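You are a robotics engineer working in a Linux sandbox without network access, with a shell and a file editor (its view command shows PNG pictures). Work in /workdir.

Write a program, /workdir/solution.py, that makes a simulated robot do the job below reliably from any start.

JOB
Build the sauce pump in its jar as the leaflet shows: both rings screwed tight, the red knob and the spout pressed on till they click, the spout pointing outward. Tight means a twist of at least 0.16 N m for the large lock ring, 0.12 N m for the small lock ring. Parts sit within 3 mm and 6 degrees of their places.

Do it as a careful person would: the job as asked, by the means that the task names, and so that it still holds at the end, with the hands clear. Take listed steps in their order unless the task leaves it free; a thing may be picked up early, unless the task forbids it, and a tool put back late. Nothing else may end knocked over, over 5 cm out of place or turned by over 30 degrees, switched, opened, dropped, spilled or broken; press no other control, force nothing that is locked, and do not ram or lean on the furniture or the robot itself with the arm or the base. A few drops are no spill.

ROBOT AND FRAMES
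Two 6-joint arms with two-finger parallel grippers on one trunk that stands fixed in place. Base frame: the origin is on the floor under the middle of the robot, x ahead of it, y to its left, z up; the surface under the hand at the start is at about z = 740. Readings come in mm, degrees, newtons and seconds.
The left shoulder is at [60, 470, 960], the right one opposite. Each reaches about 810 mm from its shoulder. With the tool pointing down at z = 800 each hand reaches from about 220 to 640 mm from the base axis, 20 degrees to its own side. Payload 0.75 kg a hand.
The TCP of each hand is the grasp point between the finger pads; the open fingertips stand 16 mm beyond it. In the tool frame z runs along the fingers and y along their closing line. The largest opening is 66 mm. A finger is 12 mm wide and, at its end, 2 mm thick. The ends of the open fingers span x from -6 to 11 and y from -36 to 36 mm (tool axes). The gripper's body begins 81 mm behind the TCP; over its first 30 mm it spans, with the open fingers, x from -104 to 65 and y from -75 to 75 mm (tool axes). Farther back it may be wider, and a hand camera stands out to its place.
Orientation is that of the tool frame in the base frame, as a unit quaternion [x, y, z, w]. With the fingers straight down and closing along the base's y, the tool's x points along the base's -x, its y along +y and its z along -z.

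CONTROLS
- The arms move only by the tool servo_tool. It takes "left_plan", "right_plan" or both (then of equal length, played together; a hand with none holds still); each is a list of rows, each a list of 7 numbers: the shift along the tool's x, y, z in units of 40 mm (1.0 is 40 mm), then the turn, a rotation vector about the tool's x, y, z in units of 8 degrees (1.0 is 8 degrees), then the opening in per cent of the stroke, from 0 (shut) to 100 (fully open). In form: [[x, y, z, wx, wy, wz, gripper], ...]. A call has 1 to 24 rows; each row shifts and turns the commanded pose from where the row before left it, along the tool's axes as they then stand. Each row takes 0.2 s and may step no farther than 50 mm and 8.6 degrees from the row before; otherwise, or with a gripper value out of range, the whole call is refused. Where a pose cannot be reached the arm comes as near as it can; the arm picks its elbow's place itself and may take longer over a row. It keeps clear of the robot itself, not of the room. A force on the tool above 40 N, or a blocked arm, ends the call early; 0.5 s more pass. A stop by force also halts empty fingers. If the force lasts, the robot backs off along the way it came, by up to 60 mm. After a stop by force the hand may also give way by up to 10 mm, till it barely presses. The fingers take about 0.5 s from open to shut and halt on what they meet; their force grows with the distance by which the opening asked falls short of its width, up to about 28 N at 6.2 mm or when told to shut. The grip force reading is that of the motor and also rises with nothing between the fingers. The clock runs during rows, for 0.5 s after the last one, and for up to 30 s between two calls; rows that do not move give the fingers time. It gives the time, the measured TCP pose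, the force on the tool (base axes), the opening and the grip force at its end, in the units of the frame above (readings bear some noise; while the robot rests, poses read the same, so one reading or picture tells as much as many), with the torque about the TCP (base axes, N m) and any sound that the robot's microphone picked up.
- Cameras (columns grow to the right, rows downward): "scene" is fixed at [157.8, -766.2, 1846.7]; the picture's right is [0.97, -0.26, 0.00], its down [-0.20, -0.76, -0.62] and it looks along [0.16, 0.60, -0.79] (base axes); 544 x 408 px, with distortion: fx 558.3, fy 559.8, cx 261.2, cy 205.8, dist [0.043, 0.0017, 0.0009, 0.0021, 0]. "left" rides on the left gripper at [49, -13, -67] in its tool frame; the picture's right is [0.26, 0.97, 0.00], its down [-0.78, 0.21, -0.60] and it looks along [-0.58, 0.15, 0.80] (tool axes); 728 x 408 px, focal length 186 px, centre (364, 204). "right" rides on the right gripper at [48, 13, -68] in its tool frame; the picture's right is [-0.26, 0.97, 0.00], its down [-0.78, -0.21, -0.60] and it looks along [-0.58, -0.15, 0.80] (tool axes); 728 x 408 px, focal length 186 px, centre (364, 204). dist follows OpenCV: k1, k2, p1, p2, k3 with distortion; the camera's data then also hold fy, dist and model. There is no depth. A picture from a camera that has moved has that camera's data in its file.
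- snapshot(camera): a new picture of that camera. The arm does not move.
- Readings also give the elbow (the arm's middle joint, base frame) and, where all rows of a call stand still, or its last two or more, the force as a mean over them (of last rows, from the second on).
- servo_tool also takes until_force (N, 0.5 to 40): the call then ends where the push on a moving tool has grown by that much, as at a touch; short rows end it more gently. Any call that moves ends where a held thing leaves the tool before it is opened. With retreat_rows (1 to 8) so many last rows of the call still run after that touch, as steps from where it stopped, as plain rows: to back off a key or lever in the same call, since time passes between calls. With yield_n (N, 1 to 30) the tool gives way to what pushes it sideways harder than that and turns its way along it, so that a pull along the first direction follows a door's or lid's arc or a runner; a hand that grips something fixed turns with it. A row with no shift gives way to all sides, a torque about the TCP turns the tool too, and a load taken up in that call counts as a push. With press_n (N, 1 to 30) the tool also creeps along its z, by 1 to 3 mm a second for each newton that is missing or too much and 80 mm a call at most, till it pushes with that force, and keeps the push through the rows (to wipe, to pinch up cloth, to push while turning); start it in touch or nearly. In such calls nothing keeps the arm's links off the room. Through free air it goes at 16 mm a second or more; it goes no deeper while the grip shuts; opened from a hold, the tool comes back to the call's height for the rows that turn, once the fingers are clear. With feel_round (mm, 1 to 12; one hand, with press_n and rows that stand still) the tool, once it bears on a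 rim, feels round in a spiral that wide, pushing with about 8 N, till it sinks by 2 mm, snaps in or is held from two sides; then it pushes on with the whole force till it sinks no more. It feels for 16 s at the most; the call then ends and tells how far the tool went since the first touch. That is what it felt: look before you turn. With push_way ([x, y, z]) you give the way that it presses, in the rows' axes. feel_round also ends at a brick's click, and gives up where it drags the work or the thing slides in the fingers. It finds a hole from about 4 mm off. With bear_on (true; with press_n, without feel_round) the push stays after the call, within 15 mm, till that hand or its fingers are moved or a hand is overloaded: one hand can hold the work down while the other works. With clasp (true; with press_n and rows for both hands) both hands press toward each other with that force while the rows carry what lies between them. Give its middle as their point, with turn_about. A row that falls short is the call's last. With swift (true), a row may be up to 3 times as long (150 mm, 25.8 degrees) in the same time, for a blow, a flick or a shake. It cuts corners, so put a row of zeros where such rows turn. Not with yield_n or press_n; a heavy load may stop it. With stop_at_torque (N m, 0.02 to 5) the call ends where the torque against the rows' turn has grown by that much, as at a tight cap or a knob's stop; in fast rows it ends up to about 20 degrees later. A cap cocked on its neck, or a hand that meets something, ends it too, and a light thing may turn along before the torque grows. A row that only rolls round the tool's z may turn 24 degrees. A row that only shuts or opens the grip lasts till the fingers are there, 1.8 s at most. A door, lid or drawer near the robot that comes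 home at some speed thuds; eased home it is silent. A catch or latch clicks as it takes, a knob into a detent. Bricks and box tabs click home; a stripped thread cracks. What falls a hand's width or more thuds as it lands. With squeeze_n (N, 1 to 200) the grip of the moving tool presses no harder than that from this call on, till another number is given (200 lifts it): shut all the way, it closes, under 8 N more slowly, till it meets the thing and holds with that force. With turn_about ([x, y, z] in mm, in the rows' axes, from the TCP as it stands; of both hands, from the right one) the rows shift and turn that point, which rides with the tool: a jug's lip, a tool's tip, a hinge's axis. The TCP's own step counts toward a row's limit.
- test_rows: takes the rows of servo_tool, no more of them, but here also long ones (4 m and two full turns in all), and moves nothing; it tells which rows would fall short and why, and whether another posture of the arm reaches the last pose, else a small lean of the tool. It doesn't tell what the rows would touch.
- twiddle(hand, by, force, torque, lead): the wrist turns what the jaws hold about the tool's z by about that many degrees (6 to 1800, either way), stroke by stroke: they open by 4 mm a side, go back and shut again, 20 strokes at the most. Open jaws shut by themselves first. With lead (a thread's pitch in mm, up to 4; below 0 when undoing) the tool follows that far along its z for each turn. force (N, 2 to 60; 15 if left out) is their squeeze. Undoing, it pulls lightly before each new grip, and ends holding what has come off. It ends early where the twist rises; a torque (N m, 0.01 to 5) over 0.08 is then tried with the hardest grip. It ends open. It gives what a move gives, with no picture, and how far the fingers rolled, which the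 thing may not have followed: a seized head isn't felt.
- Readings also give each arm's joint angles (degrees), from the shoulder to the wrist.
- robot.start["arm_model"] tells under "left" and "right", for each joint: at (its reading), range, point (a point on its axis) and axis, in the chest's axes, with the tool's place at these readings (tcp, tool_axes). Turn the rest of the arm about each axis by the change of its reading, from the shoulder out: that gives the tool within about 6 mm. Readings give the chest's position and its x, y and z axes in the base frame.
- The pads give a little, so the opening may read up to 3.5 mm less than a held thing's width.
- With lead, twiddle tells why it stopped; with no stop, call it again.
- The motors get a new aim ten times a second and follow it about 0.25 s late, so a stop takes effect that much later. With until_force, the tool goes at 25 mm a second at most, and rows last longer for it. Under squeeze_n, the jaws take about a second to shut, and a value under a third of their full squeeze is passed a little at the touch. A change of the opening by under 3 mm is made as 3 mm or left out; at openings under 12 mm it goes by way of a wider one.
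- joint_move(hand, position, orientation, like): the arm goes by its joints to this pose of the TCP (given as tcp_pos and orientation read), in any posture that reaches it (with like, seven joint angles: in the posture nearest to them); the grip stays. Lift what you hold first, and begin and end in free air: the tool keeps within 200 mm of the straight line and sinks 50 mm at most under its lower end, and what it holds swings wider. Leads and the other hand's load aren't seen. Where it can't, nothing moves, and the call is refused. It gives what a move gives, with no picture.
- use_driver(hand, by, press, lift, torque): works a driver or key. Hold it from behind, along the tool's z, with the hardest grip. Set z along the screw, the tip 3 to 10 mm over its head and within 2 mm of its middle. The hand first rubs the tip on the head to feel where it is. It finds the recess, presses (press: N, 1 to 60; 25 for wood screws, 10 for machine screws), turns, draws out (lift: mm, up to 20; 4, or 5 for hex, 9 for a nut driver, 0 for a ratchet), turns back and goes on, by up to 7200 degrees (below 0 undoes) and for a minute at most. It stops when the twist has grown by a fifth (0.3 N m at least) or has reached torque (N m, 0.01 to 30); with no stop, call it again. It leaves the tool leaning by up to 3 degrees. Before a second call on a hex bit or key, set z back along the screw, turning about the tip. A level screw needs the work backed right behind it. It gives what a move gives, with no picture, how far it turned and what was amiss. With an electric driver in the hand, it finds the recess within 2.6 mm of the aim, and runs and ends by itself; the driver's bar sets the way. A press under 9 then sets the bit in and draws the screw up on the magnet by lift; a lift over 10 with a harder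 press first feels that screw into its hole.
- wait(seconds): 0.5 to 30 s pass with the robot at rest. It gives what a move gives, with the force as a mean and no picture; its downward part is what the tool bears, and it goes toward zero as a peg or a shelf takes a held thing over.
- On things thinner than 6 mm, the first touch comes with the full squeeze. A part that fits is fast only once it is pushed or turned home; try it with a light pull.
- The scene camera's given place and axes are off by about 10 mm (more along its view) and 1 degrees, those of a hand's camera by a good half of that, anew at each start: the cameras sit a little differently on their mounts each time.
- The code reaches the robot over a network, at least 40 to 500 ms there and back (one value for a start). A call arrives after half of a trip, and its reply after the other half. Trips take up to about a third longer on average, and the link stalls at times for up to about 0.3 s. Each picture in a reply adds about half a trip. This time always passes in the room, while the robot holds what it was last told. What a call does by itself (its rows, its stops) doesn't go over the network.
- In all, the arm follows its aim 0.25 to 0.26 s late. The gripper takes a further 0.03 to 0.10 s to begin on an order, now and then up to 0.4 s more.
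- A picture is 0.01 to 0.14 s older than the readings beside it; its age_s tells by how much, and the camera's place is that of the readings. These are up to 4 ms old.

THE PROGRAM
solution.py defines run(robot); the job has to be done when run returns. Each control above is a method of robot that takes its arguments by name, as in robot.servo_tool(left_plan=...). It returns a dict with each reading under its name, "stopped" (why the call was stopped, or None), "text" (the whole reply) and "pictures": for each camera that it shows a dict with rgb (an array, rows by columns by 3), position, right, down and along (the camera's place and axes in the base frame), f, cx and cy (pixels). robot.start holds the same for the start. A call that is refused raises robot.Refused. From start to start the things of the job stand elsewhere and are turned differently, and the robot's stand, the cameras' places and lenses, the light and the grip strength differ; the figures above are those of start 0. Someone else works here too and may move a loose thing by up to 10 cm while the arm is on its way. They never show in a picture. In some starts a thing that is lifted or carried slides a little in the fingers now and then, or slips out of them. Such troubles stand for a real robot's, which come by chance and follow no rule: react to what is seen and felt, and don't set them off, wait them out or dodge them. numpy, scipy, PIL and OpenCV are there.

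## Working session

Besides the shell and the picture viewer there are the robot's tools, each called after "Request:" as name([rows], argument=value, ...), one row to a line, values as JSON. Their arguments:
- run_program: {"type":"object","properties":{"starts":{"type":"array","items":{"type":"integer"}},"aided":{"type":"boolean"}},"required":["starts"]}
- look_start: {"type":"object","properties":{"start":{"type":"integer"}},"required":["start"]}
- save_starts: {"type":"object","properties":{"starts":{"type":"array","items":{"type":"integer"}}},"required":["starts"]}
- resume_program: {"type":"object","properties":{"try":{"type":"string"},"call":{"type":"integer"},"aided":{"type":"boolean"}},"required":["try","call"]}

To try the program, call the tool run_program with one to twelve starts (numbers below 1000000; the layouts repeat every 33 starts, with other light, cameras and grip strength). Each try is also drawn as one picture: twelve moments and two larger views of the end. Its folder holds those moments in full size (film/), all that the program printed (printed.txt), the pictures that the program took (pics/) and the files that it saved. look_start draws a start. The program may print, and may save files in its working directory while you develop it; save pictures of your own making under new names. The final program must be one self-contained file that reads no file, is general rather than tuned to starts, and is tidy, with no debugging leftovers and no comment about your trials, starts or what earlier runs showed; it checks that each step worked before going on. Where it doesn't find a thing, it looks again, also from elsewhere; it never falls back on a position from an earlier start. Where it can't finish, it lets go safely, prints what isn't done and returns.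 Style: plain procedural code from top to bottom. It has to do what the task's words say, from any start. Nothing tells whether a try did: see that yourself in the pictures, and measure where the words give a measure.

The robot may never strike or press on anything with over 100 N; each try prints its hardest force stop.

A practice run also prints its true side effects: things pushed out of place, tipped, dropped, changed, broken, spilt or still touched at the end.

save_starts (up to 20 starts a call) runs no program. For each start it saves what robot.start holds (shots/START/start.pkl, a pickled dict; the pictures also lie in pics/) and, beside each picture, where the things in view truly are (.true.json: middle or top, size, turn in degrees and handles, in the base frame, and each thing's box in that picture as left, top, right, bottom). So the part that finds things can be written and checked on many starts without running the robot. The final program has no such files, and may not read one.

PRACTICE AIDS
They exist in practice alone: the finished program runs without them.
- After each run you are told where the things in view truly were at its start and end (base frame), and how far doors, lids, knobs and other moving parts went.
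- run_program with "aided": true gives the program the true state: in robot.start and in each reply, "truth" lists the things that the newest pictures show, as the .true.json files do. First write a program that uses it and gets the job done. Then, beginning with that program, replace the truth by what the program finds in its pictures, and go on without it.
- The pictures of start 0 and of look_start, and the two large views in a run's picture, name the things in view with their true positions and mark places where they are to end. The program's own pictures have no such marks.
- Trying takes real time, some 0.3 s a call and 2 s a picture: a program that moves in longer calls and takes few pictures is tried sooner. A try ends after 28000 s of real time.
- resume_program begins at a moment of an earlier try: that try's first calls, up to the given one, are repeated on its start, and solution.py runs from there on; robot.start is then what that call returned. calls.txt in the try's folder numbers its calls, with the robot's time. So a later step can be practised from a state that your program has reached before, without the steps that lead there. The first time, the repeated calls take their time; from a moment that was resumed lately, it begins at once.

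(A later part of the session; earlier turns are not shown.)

```bash
cd /workdir; n=$(grep -n "PICK lid" runs/047_start127/log.txt | tail -1 | cut -d: -f1); sed -n "$n,$((n+45))p" runs/047_start127/log.txt | cut -c1-200;  grep -n -E "SCREW|stroke|total|TROUBLE|SEAT small|more|>>" runs/047_start127/log.txt | cut -c1-170 | awk '/SCREW small/{p=1} p' | grep -v " more " | head -60
```

```text
 352.8 #242 PICK lid left cost 12.1 [356.22 158.15 770.08] yaw 1.8 tilt 156.0 [0. 0. 0.]
 357.9 #244    refit lid [338.55 157.46 742.48] yaw 1.9 tilt 0.0 moved [-0.03 -0.15  0.77] share 0.54 n 225
 357.9 #244    sighted lid share 0.54 colour 0.97
 357.9 #244       truth lid [344.0, 152.0, 751.0] yaw 1.0 tilt 0
 359.1 #246    refit lid [338.7  157.51 742.54] yaw 1.9 tilt 0.0 moved [0.15 0.04 0.06] share 0.52 n 228
 359.1 #246    sighted lid share 0.52 colour 0.98
 359.1 #246       truth lid [344.0, 152.0, 751.0] yaw 1.0 tilt 0
 362.3 #249       settled 0 [ 0.13  0.62 -0.05]
 363.8 #250    width 49.7 28.8
 365.2 #252    in hand lid [-0.36 -0.01  0.01] [ 0.41 -0.18  0.41] share 0.52 n 222
 372.2 #255    in hand lid [-0.09 -0.1   0.1 ] [0.26 0.23 0.09] share 0.54 n 222
 372.2 #255    pump [313.54   4.55 756.18] yaw 98.4 tilt 0.0 moved [ 0.31  0.51 -0.75] share 0.49 n 49
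 372.2 #255    pump [313.56   4.51 756.03] yaw 98.4 tilt 0.0 moved [-0.04 -0.01 -0.14] share 0.50 n 50
 373.8 #257    in hand lid [-0.04 -0.02 -0.  ] [ 0.11 -0.   -0.02] share 0.53 n 222
 377.2 #260       settled 0 [0.09 0.03 1.42]
 377.2 #260    GATE lid 197.5 err [ 1.05 -0.21 -2.92] tilt 0 lean 24
 378.7 #261    past gate 188.4 [-0.2  0.   0.4]
 382.3 #264       settled 0 [-0.22 -0.06  1.58]
 382.3 #264    GATE lid 127.0 err [ 1.03  0.1  -3.58] tilt 0 lean 24
 383.7 #265    past gate 117.9 [ 0.2 -0.4  0.5]
 388.7 #270       settled 2 [ 0.01  0.38 -0.17]
 388.7 #270    GATE lid 97 err [-1.18  0.68 -2.83] tilt 0 lean 24
 389.9 #271    past gate 95.6 [-0.5  4.8 10.6]
 395.8 #273    worked 93.0 [-0.6  2.8 12.2]
 395.8 #273       truth lid [316.0, -3.0, 857.0] yaw 98.0 tilt 0
 395.8 #274    >> servo_tool None ['the left tool went since the first touch: [-1.2, 1.3, 0.3]']
 413.6 #275    worked 93.2 [-0.5  5.1 13.3]
 413.6 #275       truth lid [316.0, -1.0, 857.0] yaw 99.0 tilt 0
 419.4 #277    worked 92.8 [ 2.3  3.9 16.5]
 419.4 #277       truth lid [317.0, -1.0, 857.0] yaw 98.0 tilt 0
 419.4 #278    >> servo_tool None ['the left tool went since the first touch: [-1.7, 4.1, 1.8]']
 437.4 #279    worked 93.2 [ 0.  -1.1 12.2]
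 437.4 #279       truth lid [316.0, 4.0, 857.0] yaw 101.0 tilt 0
 437.4 #280    >> servo_tool stopped in row 1 (left hand): the force on the tool passed its limit at 40 N (the readings are from after the stop); the commanded pose is now the measured one ['stopped i
 442.1 #285    pump [315.03   9.28 757.37] yaw 100.5 tilt 0.0 moved [ 4.51 -2.15  0.45] share 0.39 n 218
 442.1 #285    pump [314.87   9.67 757.75] yaw 100.7 tilt 0.0 moved [0.41 0.09 0.37] share 0.41 n 219
 442.1 #285    refit lid [314.34   3.05 848.01] yaw 99.5 tilt 0.4 moved [-0.07 -1.29  1.98] share 0.18 n 234
 442.1 #285    SEAT lid 0.3 tilt 0.4 share 0.18 yaw -1.2
 442.1 #285       truth lid [316.0, 4.0, 857.0] yaw 100.0 tilt 0
 442.1 #285       truth jar [317.0, 3.0, 796.0] yaw -79.0 tilt 0
 442.1 #285       truth body [317.0, 4.0, 822.0] yaw 100.0 tilt 0
 442.1 #285 TROUBLE the lid does not show in its place
 454.7 #294    pump [314.54  10.18 759.75] yaw 101.2 tilt 0.0 moved [0.56 0.23 2.82] share 0.46 n 406
 454.7 #294    pump [314.52  10.22 759.8 ] yaw 101.2 tilt 0.0 moved [0.05 0.01 0.05] share 0.47 n 406
 454.7 #294    refit lid [313.59   9.18 849.33] yaw 101.2 tilt 0.4 moved [1.26 0.61 1.59] share 0.48 n 551
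 454.7 #294    SEAT lid -0.5 tilt 0.4 share 0.48 yaw 0.0
402: 646.5 #432 SCREW small ring left 270
406: 667.9 #442    stroke 269 None moment 0.02 [-0.2, 0.05, 0.06] [ 0.   2.4 -0.4] 33.2
410: 680.8 #449    stroke 270 None moment -0.01 [0.08, 0.01, 0.02] [-0.2 -1.6 -1.3] 33.2
414: 692.0 #455    stroke 269 None moment -0.03 [-0.08, 0.11, 0.01] [ 2.5 -4.5  0.3] 32.9
418: 703.4 #461    stroke 269 None moment -0.05 [-0.11, -0.05, 0.2] [-1.8  3.9 -0.4] 32.2
422: 711.6 #468    >> servo_tool stopped in row 3 (left hand): the torque grew by the amount asked; the commanded pose is now the measured one ['stopped in row 3 (left ha
423: 712.7 #468    stroke 15 stopped in row 3 (left hand): the torque grew by the amount asked; the commanded pose is now the measured one moment 0.03 [0.02, 0.0, -0.15] 
443: 736.8 #492    >> servo_tool stopped in row 3 (left hand): the torque grew by the amount asked; the commanded pose is now the measured one ['stopped in row 3 (left ha
444: 738.0 #492    stroke 21 stopped in row 3 (left hand): the torque grew by the amount asked; the commanded pose is now the measured one moment 0.0 [-0.06, -0.02, -0.11
464: 762.5 #514    >> servo_tool stopped in row 3 (left hand): the torque grew by the amount asked; the commanded pose is now the measured one ['stopped in row 3 (left ha
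465: 763.7 #514    stroke 20 stopped in row 3 (left hand): the torque grew by the amount asked; the commanded pose is now the measured one moment 0.0 [0.1, 0.03, -0.15] [
485: 788.6 #537    >> servo_tool stopped in row 3 (left hand): the torque grew by the amount asked; the commanded pose is now the measured one ['stopped in row 3 (left ha
486: 789.8 #537    stroke 22 stopped in row 3 (left hand): the torque grew by the amount asked; the commanded pose is now the measured one moment 0.03 [0.06, 0.03, -0.12]
505: 812.9 #557    total 1241
509: 814.2 #560    SEAT small ring 0.9 tilt 0.5 share 0.58 yaw 0.0
513: 814.2 #560 TROUBLE the small ring does not get tight
514: 814.2 #560 SCREW small ring left 270
518: 822.2 #568    >> servo_tool stopped in row 3 (left hand): the torque grew by the amount asked; the commanded pose is now the measured one ['stopped in row 3 (left ha
519: 823.4 #568    stroke 19 stopped in row 3 (left hand): the torque grew by the amount asked; the commanded pose is now the measured one moment -0.02 [-0.05, 0.0, -0.13
528: 835.3 #580    >> servo_tool stopped in row 3 (left hand): the torque grew by the amount asked; the commanded pose is now the measured one ['stopped in row 3 (left ha
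529: 836.6 #580    stroke 21 stopped in row 3 (left hand): the torque grew by the amount asked; the commanded pose is now the measured one moment -0.02 [0.08, 0.0, -0.15]
549: 860.5 #603    >> servo_tool stopped in row 3 (left hand): the torque grew by the amount asked; the commanded pose is now the measured one ['stopped in row 3 (left ha
550: 861.7 #603    stroke 20 stopped in row 3 (left hand): the torque grew by the amount asked; the commanded pose is now the measured one moment 0.05 [-0.09, -0.06, -0.1
561: 875.5 #617    >> servo_tool stopped in row 3 (left hand): the torque grew by the amount asked; the commanded pose is now the measured one ['stopped in row 3 (left ha
562: 876.7 #617    stroke 22 stopped in row 3 (left hand): the torque grew by the amount asked; the commanded pose is now the measured one moment 0.02 [0.05, 0.08, -0.07]
582: 901.9 #640    >> servo_tool stopped in row 3 (left hand): the torque grew by the amount asked; the commanded pose is now the measured one ['stopped in row 3 (left ha
583: 903.2 #640    stroke 20 stopped in row 3 (left hand): the torque grew by the amount asked; the commanded pose is now the measured one moment 0.01 [-0.05, -0.04, -0.1
592: 914.2 #652    >> servo_tool stopped in row 3 (left hand): the torque grew by the amount asked; the commanded pose is now the measured one ['stopped in row 3 (left ha
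593: 915.5 #652    stroke 22 stopped in row 3 (left hand): the torque grew by the amount asked; the commanded pose is now the measured one moment 0.02 [0.12, 0.16, -0.12]
607: 932.2 #667    total 198
611: 933.5 #670    SEAT small ring 0.6 tilt 0.3 share 0.49 yaw 0.0
729:1096.5 #793    >> servo_tool None ['heard: snap']
762:1131.9 #824    >> servo_tool None ['heard: snap']
```

```bash
cd /workdir; sed -n '418,445p;576,607p' runs/047_start127/log.txt | cut -c1-60,150-300 | cut -c1-200; echo; for f in runs/04[3-7]_start*/log.txt; do echo -n "${f:5:13} "; grep -E "more|total" $f | awk '/more/{n++; l=$0} /total/{sub(/.*\[/,"",l); split(l,a," "); printf "%s n%d m%s | ", $NF, n, a[3]; n=0}'; echo; done
```

```text
 703.4 #461    stroke 269 None moment -0.05 [-0.11, -0.05, 0
 703.4 #461       truth small ring [311.0, 38.0, 876.0] yaw 
 703.4 #461       truth jar [317.0, 3.0, 796.0] yaw -79.0 ti
 710.4 #466       settled 2 [-0.82  0.69 -1.14]
 711.6 #468    >> servo_tool stopped in row 3 (left hand): tin row 3 (left hand): the torque grew by the amount asked; the commanded pose is now the measured one']
 712.7 #468    stroke 15 stopped in row 3 (left hand): the t.02, 0.0, -0.15] [-0.8 -0.5  0.2] 32.5
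 712.7 #468       truth small ring [310.0, 38.0, 876.0] yaw 
 712.7 #468       truth jar [317.0, 3.0, 796.0] yaw -79.0 ti
 713.8 #469    more 14.8 [-0.02, -0.03, 0.02]
 714.8 #470    more 15.9 [-0.03, -0.04, 0.06]
 715.8 #471    more 16.6 [0.0, 0.01, 0.2]
 716.8 #472    more 18.1 [-0.04, -0.07, 0.22]
 717.8 #473    more 19.4 [0.07, -0.02, 0.23]
 718.8 #474    more 21.2 [0.08, 0.01, 0.19]
 719.8 #475    more 22.5 [0.16, 0.1, 0.21]
 721.3 #476    more 25.0 [0.06, 0.0, 0.1]
 722.3 #477    more 26.2 [0.07, 0.14, 0.09]
 723.5 #478    more 28.1 [-0.06, -0.02, 0.05]
 724.6 #479    more 29.4 [-0.05, 0.1, 0.11]
 725.6 #480    more 30.3 [-0.02, 0.02, 0.13]
 726.6 #481    more 31.8 [-0.08, 0.03, 0.18]
 727.6 #482    more 33.0 [-0.07, 0.01, 0.15]
 728.6 #483    more 34.2 [-0.08, 0.03, 0.2]
 729.6 #484    more 35.8 [0.03, 0.01, 0.2]
 735.6 #490       settled 3 [0.   0.58 1.06]
 736.8 #492    >> servo_tool stopped in row 3 (left hand): tin row 3 (left hand): the torque grew by the amount asked; the commanded pose is now the measured one']
 738.0 #492    stroke 21 stopped in row 3 (left hand): the t.06, -0.02, -0.11] [-2.1  1.1 -0.9] 30.4
 738.0 #492       truth small ring [312.0, 38.0, 876.0] yaw 
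 890.0 #629    more 38.2 [0.05, 0.03, 0.19]
 891.5 #630    more 40.5 [-0.06, -0.02, 0.05]
 893.0 #631    more 42.6 [0.04, -0.01, 0.03]
 894.6 #632    more 44.0 [-0.01, -0.06, 0.06]
 895.6 #633    more 44.6 [0.15, 0.1, 0.1]
 900.7 #638       settled 2 [0.45 0.45 0.65]
 901.9 #640    >> servo_tool stopped in row 3 (left hand): tin row 3 (left hand): the torque grew by the amount asked; the commanded pose is now the measured one']
 903.2 #640    stroke 20 stopped in row 3 (left hand): the t0.05, -0.04, -0.15] [-1.6  2.8  0.1] 33.2
 903.2 #640       truth small ring [310.0, 37.0, 876.0] yaw 
 903.2 #640       truth jar [318.0, 2.0, 796.0] yaw -80.0 ti
 904.2 #641    more 19.6 [-0.03, 0.04, 0.09]
 905.2 #642    more 20.7 [0.04, 0.03, 0.14]
 906.2 #643    more 22.2 [-0.08, 0.01, 0.16]
 907.2 #644    more 23.2 [0.09, 0.02, 0.18]
 908.2 #645    more 24.3 [0.09, 0.04, 0.29]
 913.0 #650       settled 2 [-0.56 -0.27 -0.01]
 914.2 #652    >> servo_tool stopped in row 3 (left hand): tin row 3 (left hand): the torque grew by the amount asked; the commanded pose is now the measured one']
 915.5 #652    stroke 22 stopped in row 3 (left hand): the t.12, 0.16, -0.12] [ 0.3 -1.2 -0.5] 30.4
 915.5 #652       truth small ring [313.0, 37.0, 876.0] yaw 
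 915.5 #652       truth jar [318.0, 2.0, 796.0] yaw -80.0 ti
 916.5 #653    more 22.3 [0.08, 0.06, 0.03]
 918.0 #654    more 24.1 [-0.05, 0.02, 0.02]
 919.0 #655    more 25.5 [-0.1, -0.08, 0.04]
 920.1 #656    more 26.5 [-0.01, 0.04, 0.07]
 921.1 #657    more 27.8 [-0.03, 0.04, 0.13]
 922.6 #658    more 29.2 [-0.07, 0.05, 0.16]
 923.7 #659    more 30.4 [-0.09, 0.05, 0.18]
 924.7 #660    more 32.2 [-0.07, 0.03, 0.11]
 925.7 #661    more 33.1 [-0.06, 0.05, 0.23]
 926.7 #662    more 34.1 [-0.21, -0.04, 0.23]
 927.7 #663    more 35.0 [0.19, 0.04, 0.38]
 932.2 #667    total 198

043_start105/ 1083 n5 m0.34] | 1132 n30 m0.27] | 
043_start107/ 1093 n11 m0.34] | 1100 n5 m0.41] | 
043_start110/ 1084 n4 m0.32] | 1097 n14 m0.32] | 
043_start111/ 1082 n5 m0.32] | 1098 n4 m0.3] | 
043_start117/ 1083 n6 m0.49] | 1105 n6 m0.27] | 
043_start120/ 1081 n4 m0.31] | 1087 n7 m0.33] | 
044_start108/ 1085 n5 m0.4] | 1105 n5 m0.28] | 
044_start109/ 1085 n7 m0.38] | 1092 n7 m0.35] | 
044_start113/ 1085 n4 m0.31] | 1083 n4 m0.38] | 
044_start116/ 1408 n6 m0.36] | 1083 n6 m0.32] | 
044_start118/ 1086 n5 m0.33] | 1097 n5 m0.27] | 
045_start102/ 1092 n4 m0.32] | 1115 n3 m0.29] | 
045_start112/ 1084 n5 m0.31] | 1108 n3 m0.29] | 
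045_start114/ 1085 n8 m0.31] | 1084 n4 m0.32] | 
045_start115/ 1093 n5 m0.34] | 1093 n6 m0.29] | 
045_start119/ 1085 n5 m0.32] | 1090 n10 m0.3] | 
045_start121/ 1098 n4 m0.31] | 1090 n4 m0.29] | 
046_start107/ 
046_start112/ 
046_start116/ 
047_start122/ 1097 n6 m0.37] | 1152 n29 m0.28] | 
047_start123/ 1083 n6 m0.37] | 1097 n8 m0.31] | 
047_start124/ 
047_start125/ 1097 n5 m0.36] | 1083 n4 m0.32] | 
047_start126/ 1083 n5 m0.34] | 1102 n7 m0.27] | 
047_start127/ 1153 n6 m0.42] | 1241 n64 m0.11] | 198 n60 m0.38] | 
```

```bash
cd /workdir; sed -n '423,442p' runs/047_start127/log.txt | cut -c1-120
```

```text
 712.7 #468    stroke 15 stopped in row 3 (left hand): the torque grew by the amount asked; the commanded pose is now th
 712.7 #468       truth small ring [310.0, 38.0, 876.0] yaw -124.0 tilt 0
 712.7 #468       truth jar [317.0, 3.0, 796.0] yaw -79.0 tilt 0
 713.8 #469    more 14.8 [-0.02, -0.03, 0.02]
 714.8 #470    more 15.9 [-0.03, -0.04, 0.06]
 715.8 #471    more 16.6 [0.0, 0.01, 0.2]
 716.8 #472    more 18.1 [-0.04, -0.07, 0.22]
 717.8 #473    more 19.4 [0.07, -0.02, 0.23]
 718.8 #474    more 21.2 [0.08, 0.01, 0.19]
 719.8 #475    more 22.5 [0.16, 0.1, 0.21]
 721.3 #476    more 25.0 [0.06, 0.0, 0.1]
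 722.3 #477    more 26.2 [0.07, 0.14, 0.09]
 723.5 #478    more 28.1 [-0.06, -0.02, 0.05]
 724.6 #479    more 29.4 [-0.05, 0.1, 0.11]
 725.6 #480    more 30.3 [-0.02, 0.02, 0.13]
 726.6 #481    more 31.8 [-0.08, 0.03, 0.18]
 727.6 #482    more 33.0 [-0.07, 0.01, 0.15]
 728.6 #483    more 34.2 [-0.08, 0.03, 0.2]
 729.6 #484    more 35.8 [0.03, 0.01, 0.2]
 735.6 #490       settled 3 [0.   0.58 1.06]
```

```bash
cd /workdir; for f in runs/04[1-7]_start*/log.txt; do echo -n "${f:5:13} "; grep -E -A1 "GATE lid 97|worked" $f | awk '/GATE lid 97/{e=$0; sub(/.*err /,"",e); sub(/tilt.*/,"",e); printf "\n   err %s: ", e} /past gate/{printf "g%s ", $5} /worked/{printf "w%s", $4} /truth lid/{printf "(%s t%s) ", $7, $NF}'; echo; done | grep -v "^$" | paste -sd' ' | sed 's/ 04/\n04/g' | cut -c1-200
```

```text
041_start100/     err [1.11 0.03 0.51] : g90.9 
041_start104/     err [-1.1  -0.58  1.28] : g90.2 
041_start106/     err [-0.27 -0.13  0.51] : g94.2 
041_start99/l     err [ 0.58 -0.44 -0.3 ] : g95.9 
042_start101/     err [ 0.06  0.19 -0.46] : g91.7 w90.9(857.0] t0) 
042_start103/     err [ 0.07  0.45 -0.64] : g96.4 w90.2(857.0] t0) 
042_start105/     err [0.33 0.99 0.31] : g95.9 w90.4(857.0] t1) 
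042_start107/     err [0.12 0.76 0.91] : g95.1 w91.1(860.0] t2) 
042_start110/ 
042_start111/     err [-0.2   0.71 -0.79] : g96.3 w90.7(857.0] t0) 
042_start117/     err [-0.13 -1.38  0.14] : g90.6 w89.8(857.0] t0) 
042_start120/     err [-0.6  -0.28 -0.92] : g96.1 w90.4(857.0] t0) 
043_start105/     err [ 0.43  1.03 -0.22] : g90.7 w89.9(857.0] t0) 
043_start107/     err [-0.98  0.07  0.69] : g92.6 w89.4(857.0] t0) 
043_start110/     err [-0.42 -0.17  0.7 ] : g90.2 w89.3(857.0] t0) 
043_start111/     err [-1.19  1.   -1.05] : g96.5 w91.3(858.0] t1) 
043_start117/     err [-0.3  -1.72  0.11] : g91.0 w89.9(857.0] t0) 
043_start120/     err [ 0.87  0.34 -0.52] : g96.1 w90.6(858.0] t1) 
044_start108/     err [-0.94  0.43 -0.34] : g91.4 w90.5(857.0] t0) 
044_start109/     err [-1.93  0.42  0.09] : g90.4 w89.3(857.0] t0) 
044_start113/     err [-2.17 -1.07  1.01] : g91.4 w89.3(857.0] t0) 
044_start116/     err [-0.11 -0.29  0.63] : g94.7 w89.3(857.0] t0) 
044_start118/     err [-0.11 -0.61  1.12] : g94.5 w89.4(858.0] t1) 
045_start102/     err [ 0.94 -0.28  0.  ] : g92.4 w89.4(857.0] t0) 
045_start112/     err [-1.29 -1.22 -0.08] : g96.2 w90.0(857.0] t0) 
045_start114/     err [ 0.17 -0.61 -1.01] : g97.3 w91.4(857.0] t0) 
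045_start115/     err [ 0.14 -0.73 -1.76] : g96.5 w90.4(857.0] t0) 
045_start119/     err [-0.09 -0.11  0.03] : g91.3 w90.0(857.0] t0) 
045_start121/     err [ 0.06  0.43 -0.92] : g91.3 w91.3(857.0] t0) 
046_start107/ 
046_start112/ 
046_start116/ 
047_start122/     err [0.41 0.48 0.49] : g91.3 w89.7(857.0] t0) 
047_start123/     err [-1.05  0.09 -1.  ] : g96.5 w90.7(857.0] t0) 
047_start124/     err [ 0.53 -2.09 -3.75] : g100.4 w94.2(857.0] t0) w92.5(857.0] t0) w92.3(857.0] t0) w91.5(857.0] t0) 
047_start125/     err [-0.31  0.19 -0.22] : g91.0 w89.9(857.0] t0) 
047_start126/     err [1.61 0.95 0.33] : g92.3 w90.2(857.0] t0) 
047_start127/     err [-1.18  0.68 -2.83] : g95.6 w93.0(857.0] t0) w93.2(857.0] t0) w92.8(857.0] t0) w93.2(857.0] t0) 
```

```bash
cd /workdir; f=runs/044_start116/log.txt; n=$(grep -n "PICK large ring" $f | tail -1 | cut -d: -f1); sed -n "$((n+7)),$((n+62))p" $f | cut -c1-150 | grep -v "truth jar\|truth body"; f=runs/047_start122/log.txt; n=$(grep -n "PICK large ring" $f | tail -1 | cut -d: -f1); sed -n "$((n+7)),$((n+36))p" $f | cut -c1-150 | grep -v "truth jar\|truth body"
```

```text
 438.4 #291       settled 0 [ 1.09  0.24 -0.33]
 440.1 #292    width 46.6 32.5
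 441.7 #294    in hand large ring [0.46 0.11 0.21] [ 0.06 -0.74 -0.02] share 0.44 n 176
 448.1 #296    in hand large ring [ 0.01 -0.05 -0.42] [-0.04  0.1  -0.01] share 0.36 n 176
 448.1 #296    pump [304.16  94.71 756.86] yaw -152.9 tilt 0.0 moved [0.74 0.82 0.09] share 0.36 n 152
 448.1 #296    pump [303.99  94.73 756.89] yaw -152.9 tilt 0.0 moved [ 0.14 -0.1   0.02] share 0.38 n 88
 450.6 #298    in hand large ring [0.01 0.03 0.01] [ 0.01 -0.16 -0.01] share 0.38 n 176
 450.6 #298    pump [303.84  94.41 757.13] yaw -153.0 tilt 0.0 moved [0.28 0.22 0.36] share 0.34 n 324
 450.6 #298    pump [303.75  94.49 757.2 ] yaw -152.9 tilt 0.0 moved [ 0.04 -0.12  0.07] share 0.36 n 185
 460.1 #305       settled 3 [0.58 1.07 0.94]
 460.1 #305    GATE large ring 197.5 err [ 0.55  0.06 -1.44] tilt 0 lean 33
 461.7 #306    past gate 187.4 [ 2.7  6.6 -1.2]
 467.8 #311       settled 2 [ 0.25  0.06 -0.18]
 467.8 #311    GATE large ring 136 err [ 0.61 -0.17 -0.82] tilt 1 lean 33
 469.4 #312    past gate 127.2 [0.  1.4 0.5]
 470.5 #313    down 124.2 [-1.8 -4.2  3.8]
 470.5 #313       truth large ring [330.0, 115.0, 893.0] yaw -135.0 tilt 11
 471.6 #314    down 123.1 [-2.2 -3.4  6.8]
 471.6 #314       truth large ring [330.0, 115.0, 892.0] yaw -136.0 tilt 10
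 476.6 #319    pump [304.7   94.28 756.96] yaw -152.3 tilt 0.0 moved [-0.75  0.62  0.19] share 0.31 n 94
 476.6 #319    pump [304.49  94.38 756.91] yaw -152.3 tilt 0.0 moved [ 0.14 -0.19 -0.05] share 0.12 n 30
 476.6 #319    refit large ring [330.56 109.09 880.17] yaw -47.9 tilt 1.2 moved [-0.63  0.7   4.97] share 0.25 n 212
 476.6 #319    SEAT large ring 5.3 tilt 1.2 share 0.25 yaw 104.4
 476.6 #319       truth large ring [330.0, 115.0, 892.0] yaw -136.0 tilt 10
 476.6 #319 SCREW large ring left 320
 487.1 #323    pump [304.45  96.32 756.87] yaw -152.5 tilt 0.0 moved [-0.87 -1.74  0.1 ] share 0.32 n 288
 487.1 #323    pump [304.46  96.47 756.95] yaw -152.5 tilt 0.0 moved [-0.07 -0.12  0.08] share 0.19 n 160
 491.5 #326       settled 0 [0.16 0.76 0.77]
 497.8 #328    stroke 320 None moment -0.01 [-0.05, 0.04, 0.0] [ 0.4 -0.6  0.6] 47.7
 497.8 #328       truth large ring [327.0, 114.0, 889.0] yaw -96.0 tilt 5
 504.9 #332       settled 1 [-0.97 -0.54 -0.53]
 511.2 #334    stroke 320 None moment -0.01 [0.0, -0.16, 0.03] [-2.5  2.6  0.3] 46.6
 511.2 #334       truth large ring [329.0, 115.0, 887.0] yaw -54.0 tilt 0
 517.0 #337       settled 0 [0.68 0.57 0.35]
 523.2 #339    stroke 319 None moment -0.02 [0.18, -0.04, 0.01] [ 3.5 -4.4 -0.1] 46.2
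 523.2 #339       truth large ring [329.0, 115.0, 885.0] yaw -15.0 tilt 1
 529.2 #342       settled 0 [ 1.05 -0.15  0.71]
 535.7 #344    stroke 319 None moment -0.03 [-0.12, -0.07, 0.03] [-1.5  2.9  0.1] 47.7
 535.7 #344       truth large ring [330.0, 112.0, 883.0] yaw 26.0 tilt 0
 541.6 #347       settled 0 [-0.37 -0.45  0.07]
 543.1 #349    >> servo_tool stopped in row 10 (left hand): the torque grew by the amount asked; the commanded pose is now the measured one ['stopped 
 545.8 #349    stroke 126 stopped in row 10 (left hand): the torque grew by the amount asked; the commanded pose is now the measured one moment -0.01 
 545.8 #349       truth large ring [329.0, 113.0, 883.0] yaw -94.0 tilt 0
 547.0 #350    more 126.6 [0.27, -0.15, -0.07]
 548.1 #351    more 127.2 [0.23, -0.17, 0.05]
 549.2 #352    more 128.4 [0.2, -0.18, 0.14]
 550.4 #353    more 129.6 [0.2, -0.1, 0.17]
 551.5 #354    more 130.1 [-0.18, -0.04, 0.24]
 552.6 #355    more 130.9 [-0.11, -0.01, 0.36]
 524.3 #334       settled 0 [ 0.19 -0.66  0.04]
 525.9 #335    width 46.2 29.0
 527.5 #337    in hand large ring [-0.22  0.1  -0.53] [-0.03 -0.62  0.04] share 0.35 n 169
 533.5 #339    in hand large ring [ 0.11 -0.1  -0.29] [-0.19 -0.01  0.01] share 0.37 n 170
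 533.5 #339    pump [341.47  70.91 754.53] yaw 1.7 tilt 0.0 moved [-0.63 -0.49 -2.04] share 0.36 n 199
 533.5 #339    pump [341.01  70.85 754.38] yaw 1.4 tilt 0.0 moved [-0.46 -0.05 -0.15] share 0.37 n 96
 535.6 #341    in hand large ring [ 0.13 -0.03 -0.03] [-0.05 -0.22  0.01] share 0.42 n 170
 535.6 #341    pump [341.39  70.83 754.28] yaw 1.7 tilt 0.0 moved [ 0.38 -0.03 -2.29] share 0.36 n 461
 535.6 #341    pump [340.91  70.79 754.47] yaw 1.3 tilt 0.0 moved [-0.48 -0.02  0.2 ] share 0.35 n 215
 540.8 #345       settled 1 [-0.    0.25  1.49]
 540.8 #345    GATE large ring 197.5 err [ 1.45 -0.74 -0.99] tilt 0 lean 23
 542.4 #346    past gate 192.3 [ 0.8  1.7 -0.2]
 547.6 #350       settled 1 [ 0.28 -0.2  -1.34]
 547.6 #350    GATE large ring 136 err [ 1.89 -0.24 -0.66] tilt 1 lean 24
 548.9 #351    past gate 136.0 [-0.5 -2.9  6.3]
 548.9 #352    >> servo_tool stopped in row 4 (right hand): it sank and bears again, or is held from two sides; the commanded pose is now the measured
 557.3 #352    felt 119.5 [-2.9 -3.4 -0.4]
 557.3 #352       truth large ring [310.0, 70.0, 889.0] yaw 151.0 tilt 1
 558.4 #353    down 119.8 [-3.6 -7.1 -4.3]
 558.4 #353       truth large ring [310.0, 71.0, 889.0] yaw 149.0 tilt 1
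 564.3 #359    pump [341.06  70.91 754.5 ] yaw 1.8 tilt 0.0 moved [ 0.15  0.12 -2.07] share 0.39 n 300
 564.3 #359    pump [340.78  70.63 754.71] yaw 1.5 tilt 0.0 moved [-0.28 -0.27  0.21] share 0.33 n 103
 564.3 #359    refit large ring [310.79  69.14 873.62] yaw 46.3 tilt 0.7 moved [-0.78 -0.56  1.15] share 0.37 n 173
 564.3 #359    SEAT large ring 0.9 tilt 0.7 share 0.37 yaw 44.9
 564.3 #359       truth large ring [310.0, 69.0, 888.0] yaw 150.0 tilt 0
 564.3 #359 SCREW large ring left 320
 575.4 #363    pump [340.67  72.64 755.66] yaw 2.1 tilt 0.0 moved [-0.07  2.01 -0.91] share 0.29 n 289
 575.4 #363    pump [340.68  72.01 756.17] yaw 2.0 tilt 0.0 moved [-0.01 -0.63  0.51] share 0.36 n 159
```

```bash
cd /workdir; cat src/a_shapes.py; cd dev; python3 gates.py 47 | cut -c1-200 | head -40
```

```text
# ---------------------------------------------------------------- shapes

def outline(half_x, half_y, corner, z, x=0.0):
    """A closed rectangle with round corners, lying level."""
    angles = (np.arange(33) + 0.5) * np.pi / 16
    way = np.column_stack([np.cos(angles), np.sin(angles)])
    flat = np.sign(way) * [half_x - corner, half_y - corner] + corner * 1.003 * way + [x, 0]
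    return np.column_stack([flat, np.full(33, float(z))])


def circle(radius, z, x=0.0):
    return outline(radius, radius, radius, z, x)


def solid(low, high):
    """The convex body between two rings of corners, with its planes: the sides first, then both ends."""
    if np.allclose(low[0], low[-1]):
        low, high = low[:-1], high[:-1]
    normals = np.cross(np.roll(low, -1, 0) - low + np.roll(high, -1, 0) - high, high - low)
    ends = [np.cross(ring[len(ring) // 4] - ring[0], ring[len(ring) // 2] - ring[0]) for ring in (low, high)]
    normals, through = unit(np.vstack([normals, *ends])), np.vstack([low, low[0], high[0]])
    normals *= np.sign(((through - (low + high).mean(0) / 2) * normals).sum(1))[:, None]
    return {"rings": (low, high), "planes": np.column_stack([normals, -(normals * through).sum(1)])}


def slab(half_x, half_y, corner, low, high, x=0.0):
    return solid(outline(half_x, half_y, corner, low, x), outline(half_x, half_y, corner, high, x))


def post(radius, low, high, x=0.0):
    return slab(radius, radius, radius, low, high, x)


def pipe(radius, start, end):
    axes = Rotation.align_vectors(np.subtract(end, start), UP)[0].as_matrix()
    return solid(*(circle(radius, 0) @ axes.T + point for point in (start, end)))


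def block(x, y, z):
    return solid(*(np.array([[x[i], y[j], height] for i, j in ((0, 0), (1, 0), (1, 1), (0, 1))], float) for height in z))


def rims(*solids):
    return [np.vstack([ring, ring[:1]]) for piece in solids for ring in piece["rings"]]


def make_shape(solids, lines=(), sides=None, clear=(), **more):
    """solids hide what is behind them, clear ones only stand in the way; lines and sides show as edges."""
    bulk = [*solids, *clear]
    corners = np.vstack([ring for piece in bulk for ring in piece["rings"]])
    return {"solids": solids, "lines": list(lines), "sides": solids if sides is None else sides, "bulk": bulk,
            "corners": corners, "middle": (corners.min(0) + corners.max(0)) / 2, "channels": np.float32([1, 1, 0.6]), **more}


def turned_shape(steps, hole=None, **more):
    """A round part from its steps, each (radius, low, high), and the hole in its top."""
    solids = [post(*step) for step in steps]
    return make_shape(solids, rims(*solids) + ([circle(hole, steps[-1][2])] if hole else []), **more)


def ball_shape(radius):
    return make_shape([post(0.85 * radius, 0, 2 * radius)], sides=[], mirror=radius, channels=np.float32([0, 2, 1]))


LARGE_TUBE, SMALL_TUBE, TUBE_TOP = -30.0, 36.3, 132.0
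SPOUT_BEND = [(0, 0, 32), (0, 0, 46.4), (1.6, 0, 52.2), (5.8, 0, 56.4), (11.6, 0, 58), (50.4, 0, 58), (57, 0, 56), (60, 0, 51),
              (65.7, 0, 36)]
SPOUT_PIPES = [pipe(6, *ends) for ends in zip(SPOUT_BEND, SPOUT_BEND[1:])]

SHAPES = {
    "jar": make_shape([slab(80, 55, 19, 0, 10.2)], rims(slab(80, 55, 19, 0, 10.2)) + [outline(69.4, 44.4, 12, 112)],
                      clear=[slab(70, 45, 12, 0, 112)]),
    "body": make_shape([slab(52, 21, 11, 0, 14), post(18, 14, TUBE_TOP, LARGE_TUBE), post(11.5, 14, TUBE_TOP, SMALL_TUBE)],
                       [outline(52, 21, 11, 14), circle(18, TUBE_TOP, LARGE_TUBE), circle(14.8, TUBE_TOP, LARGE_TUBE),
                        circle(11.5, TUBE_TOP, SMALL_TUBE), circle(8.9, TUBE_TOP, SMALL_TUBE)], []),
    "large ball": ball_shape(9.5),
    "small ball": ball_shape(7),
    "spring": turned_shape([(13.7, 0, 45)]),
    "rod": make_shape([post(14.7, 0, 10), post(5, 10, 113.5)], rims(post(14.7, 0, 10)) + [circle(3.7, 115)]),
    "lid": make_shape([slab(72, 47, 13.5, 5, 9), slab(57, 25, 12, 9, 22, -1)],
                      rims(slab(72, 47, 13.5, 5, 9)) + [outline(57, 25, 12, 22, -1), circle(18.8, 22, LARGE_TUBE),
                                                        circle(12.2, 22, SMALL_TUBE)], [], clear=[slab(66, 41, 10, 0, 5)]),
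    "bush": turned_shape([(14, 0, 7.3), (17.5, 7.3, 10.7), (8.6, 10.7, 22.7)], 5.5),
    "large ring": turned_shape([(23.5, 0, 28)], 10.1),
    "small ring": turned_shape([(16.7, 0, 15)], 12.2),
    "first collar": turned_shape([(12, 0, 10.3)], 5.3),
    "second collar": turned_shape([(12, 0, 10.3)], 5.3),
    "spout": make_shape([post(7.8, 0, 16), post(11, 16, 29), solid(circle(11, 29), circle(7.5, 31.8)), *SPOUT_PIPES],
                        rims(post(11, 16, 29)) + [circle(7.4, 0), circle(6, 31.8), rims(SPOUT_PIPES[-1])[1]]),
    "knob": make_shape([post(19.8, 0, 16.5), solid(circle(19.8, 16.5), circle(9, 21.5))], rims(post(19.8, 0, 16.5)),
                       [post(19.8, 0, 16.5)]),
    "drying block": make_shape([slab(80, 25, 6, 0, 20)], rims(slab(80, 25, 6, 0, 20)), []),
}
ROUND = [name for name in SHAPES if name not in ("jar", "body", "lid", "spout", "drying block")]
ENCLOSED = ("large ball", "small ball", "spring")

# Sections of a finger from its tip back: z, then x from back to front, then y from the inner face out.
FINGER = [(15, -1.2, 8.1, 0, 1.5), (-25, -15.6, 16.4, 3.9, 19.3), (-42, -22, 21, 5.6, 29), (-60, -28, 21, 7.3, 29),
          (-81, -28, 20, 7.3, 29)]
FINGER_EDGES = [(-24.44, 6.37, -50), (-1.13, 0, 14.71), (8.05, 0.17, 15.13), (8.05, 1.38, 15.13), (16.26, 19.19, -25)]
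PAD = np.array([2.0, 0, 11])
# The bulky parts of a hand: its camera, its body and its wrist.
PALM = [block((28, 66), (-34, 34), (-81, -56)), block((-104, 65), (-75, 75), (-150, -81)), block((-45, 45), (-45, 45), (-240, -150))]


122 table 740.6; 123 table 741.3; 124 table 741.1; 125 table 741.1; 126 table 740.7; 127 table 740.9; 
large ball    part [ 1.2 -0.4  2.6] [1.4 1.  1.7] pump [ 0.5 -0.1 -1.5] [1.  0.9 1.2] rel [ 0.8 -0.3  4.2] [0.8 0.4 1.3]
small ball    part [-0.2 -0.6  3.9] [1.3 1.1 1.8] pump [ 0.4  0.1 -1.4] [1.1 1.  1. ] rel [-0.6 -0.8  5.3] [1.2 0.8 2. ]
spring        part [ 1.5 -0.5 -2.1] [0.9 1.3 1.2] pump [ 0.1 -0.5 -1. ] [1.1 0.6 1.2] rel [ 1.4  0.  -1.1] [1.2 0.7 0.6]
rod           part [-0.3  1.3 -0.2] [2.  2.1 1.9] pump [-1.2  0.4  0.2] [2.  1.3 1.5] rel [ 0.9  0.9 -0.4] [0.9 0.9 1.3]
lid           part [-1.9  0.3  0.7] [4.2 1.4 2.3] pump [-1.7  0.3 -0.6] [2.8 0.4 0.5] rel [-0.2  0.   1.4] [1.5 1.1 2.1]
bush          part [-0.5 -0.   0.6] [1.6 1.  1.2] pump [-0.2  0.4  0.9] [1.2 1.3 2.1] rel [-0.3 -0.4 -0.3] [0.5 0.6 1.7]
large ring    part [-1.   0.5  0.3] [1.4 0.6 1.5] pump [-0.1  0.7 -0.1] [1.1 0.6 1.4] rel [-0.9 -0.2  0.4] [0.8 0.5 1.3]
small ring    part [-0.2 -0.1 -1.4] [0.9 0.8 0.7] pump [-0.4 -0.2 -0.7] [0.5 0.8 0.6] rel [ 0.1  0.1 -0.8] [0.6 0.2 0.7]
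first collar  part [-0.6  0.8 -0.4] [1.8 0.9 0.5] pump [-0.2 -0.1 -0.1] [1.1 0.7 1. ] rel [-0.4  0.9 -0.2] [1.4 0.4 1. ]
second collar part [-0.3  0.2 -0.1] [0.9 0.6 0.5] pump [ 0.3 -0.1 -0.2] [1.2 0.6 0.5] rel [-0.5  0.2  0.1] [0.4 0.5 0.5]
knob          part [-0.1  1.   0. ] [0.9 0.8 1.7] pump [-0.1  0.9 -0.5] [0.7 0.5 1.5] rel [0.  0.1 0.6] [0.5 0.4 0.6]
```

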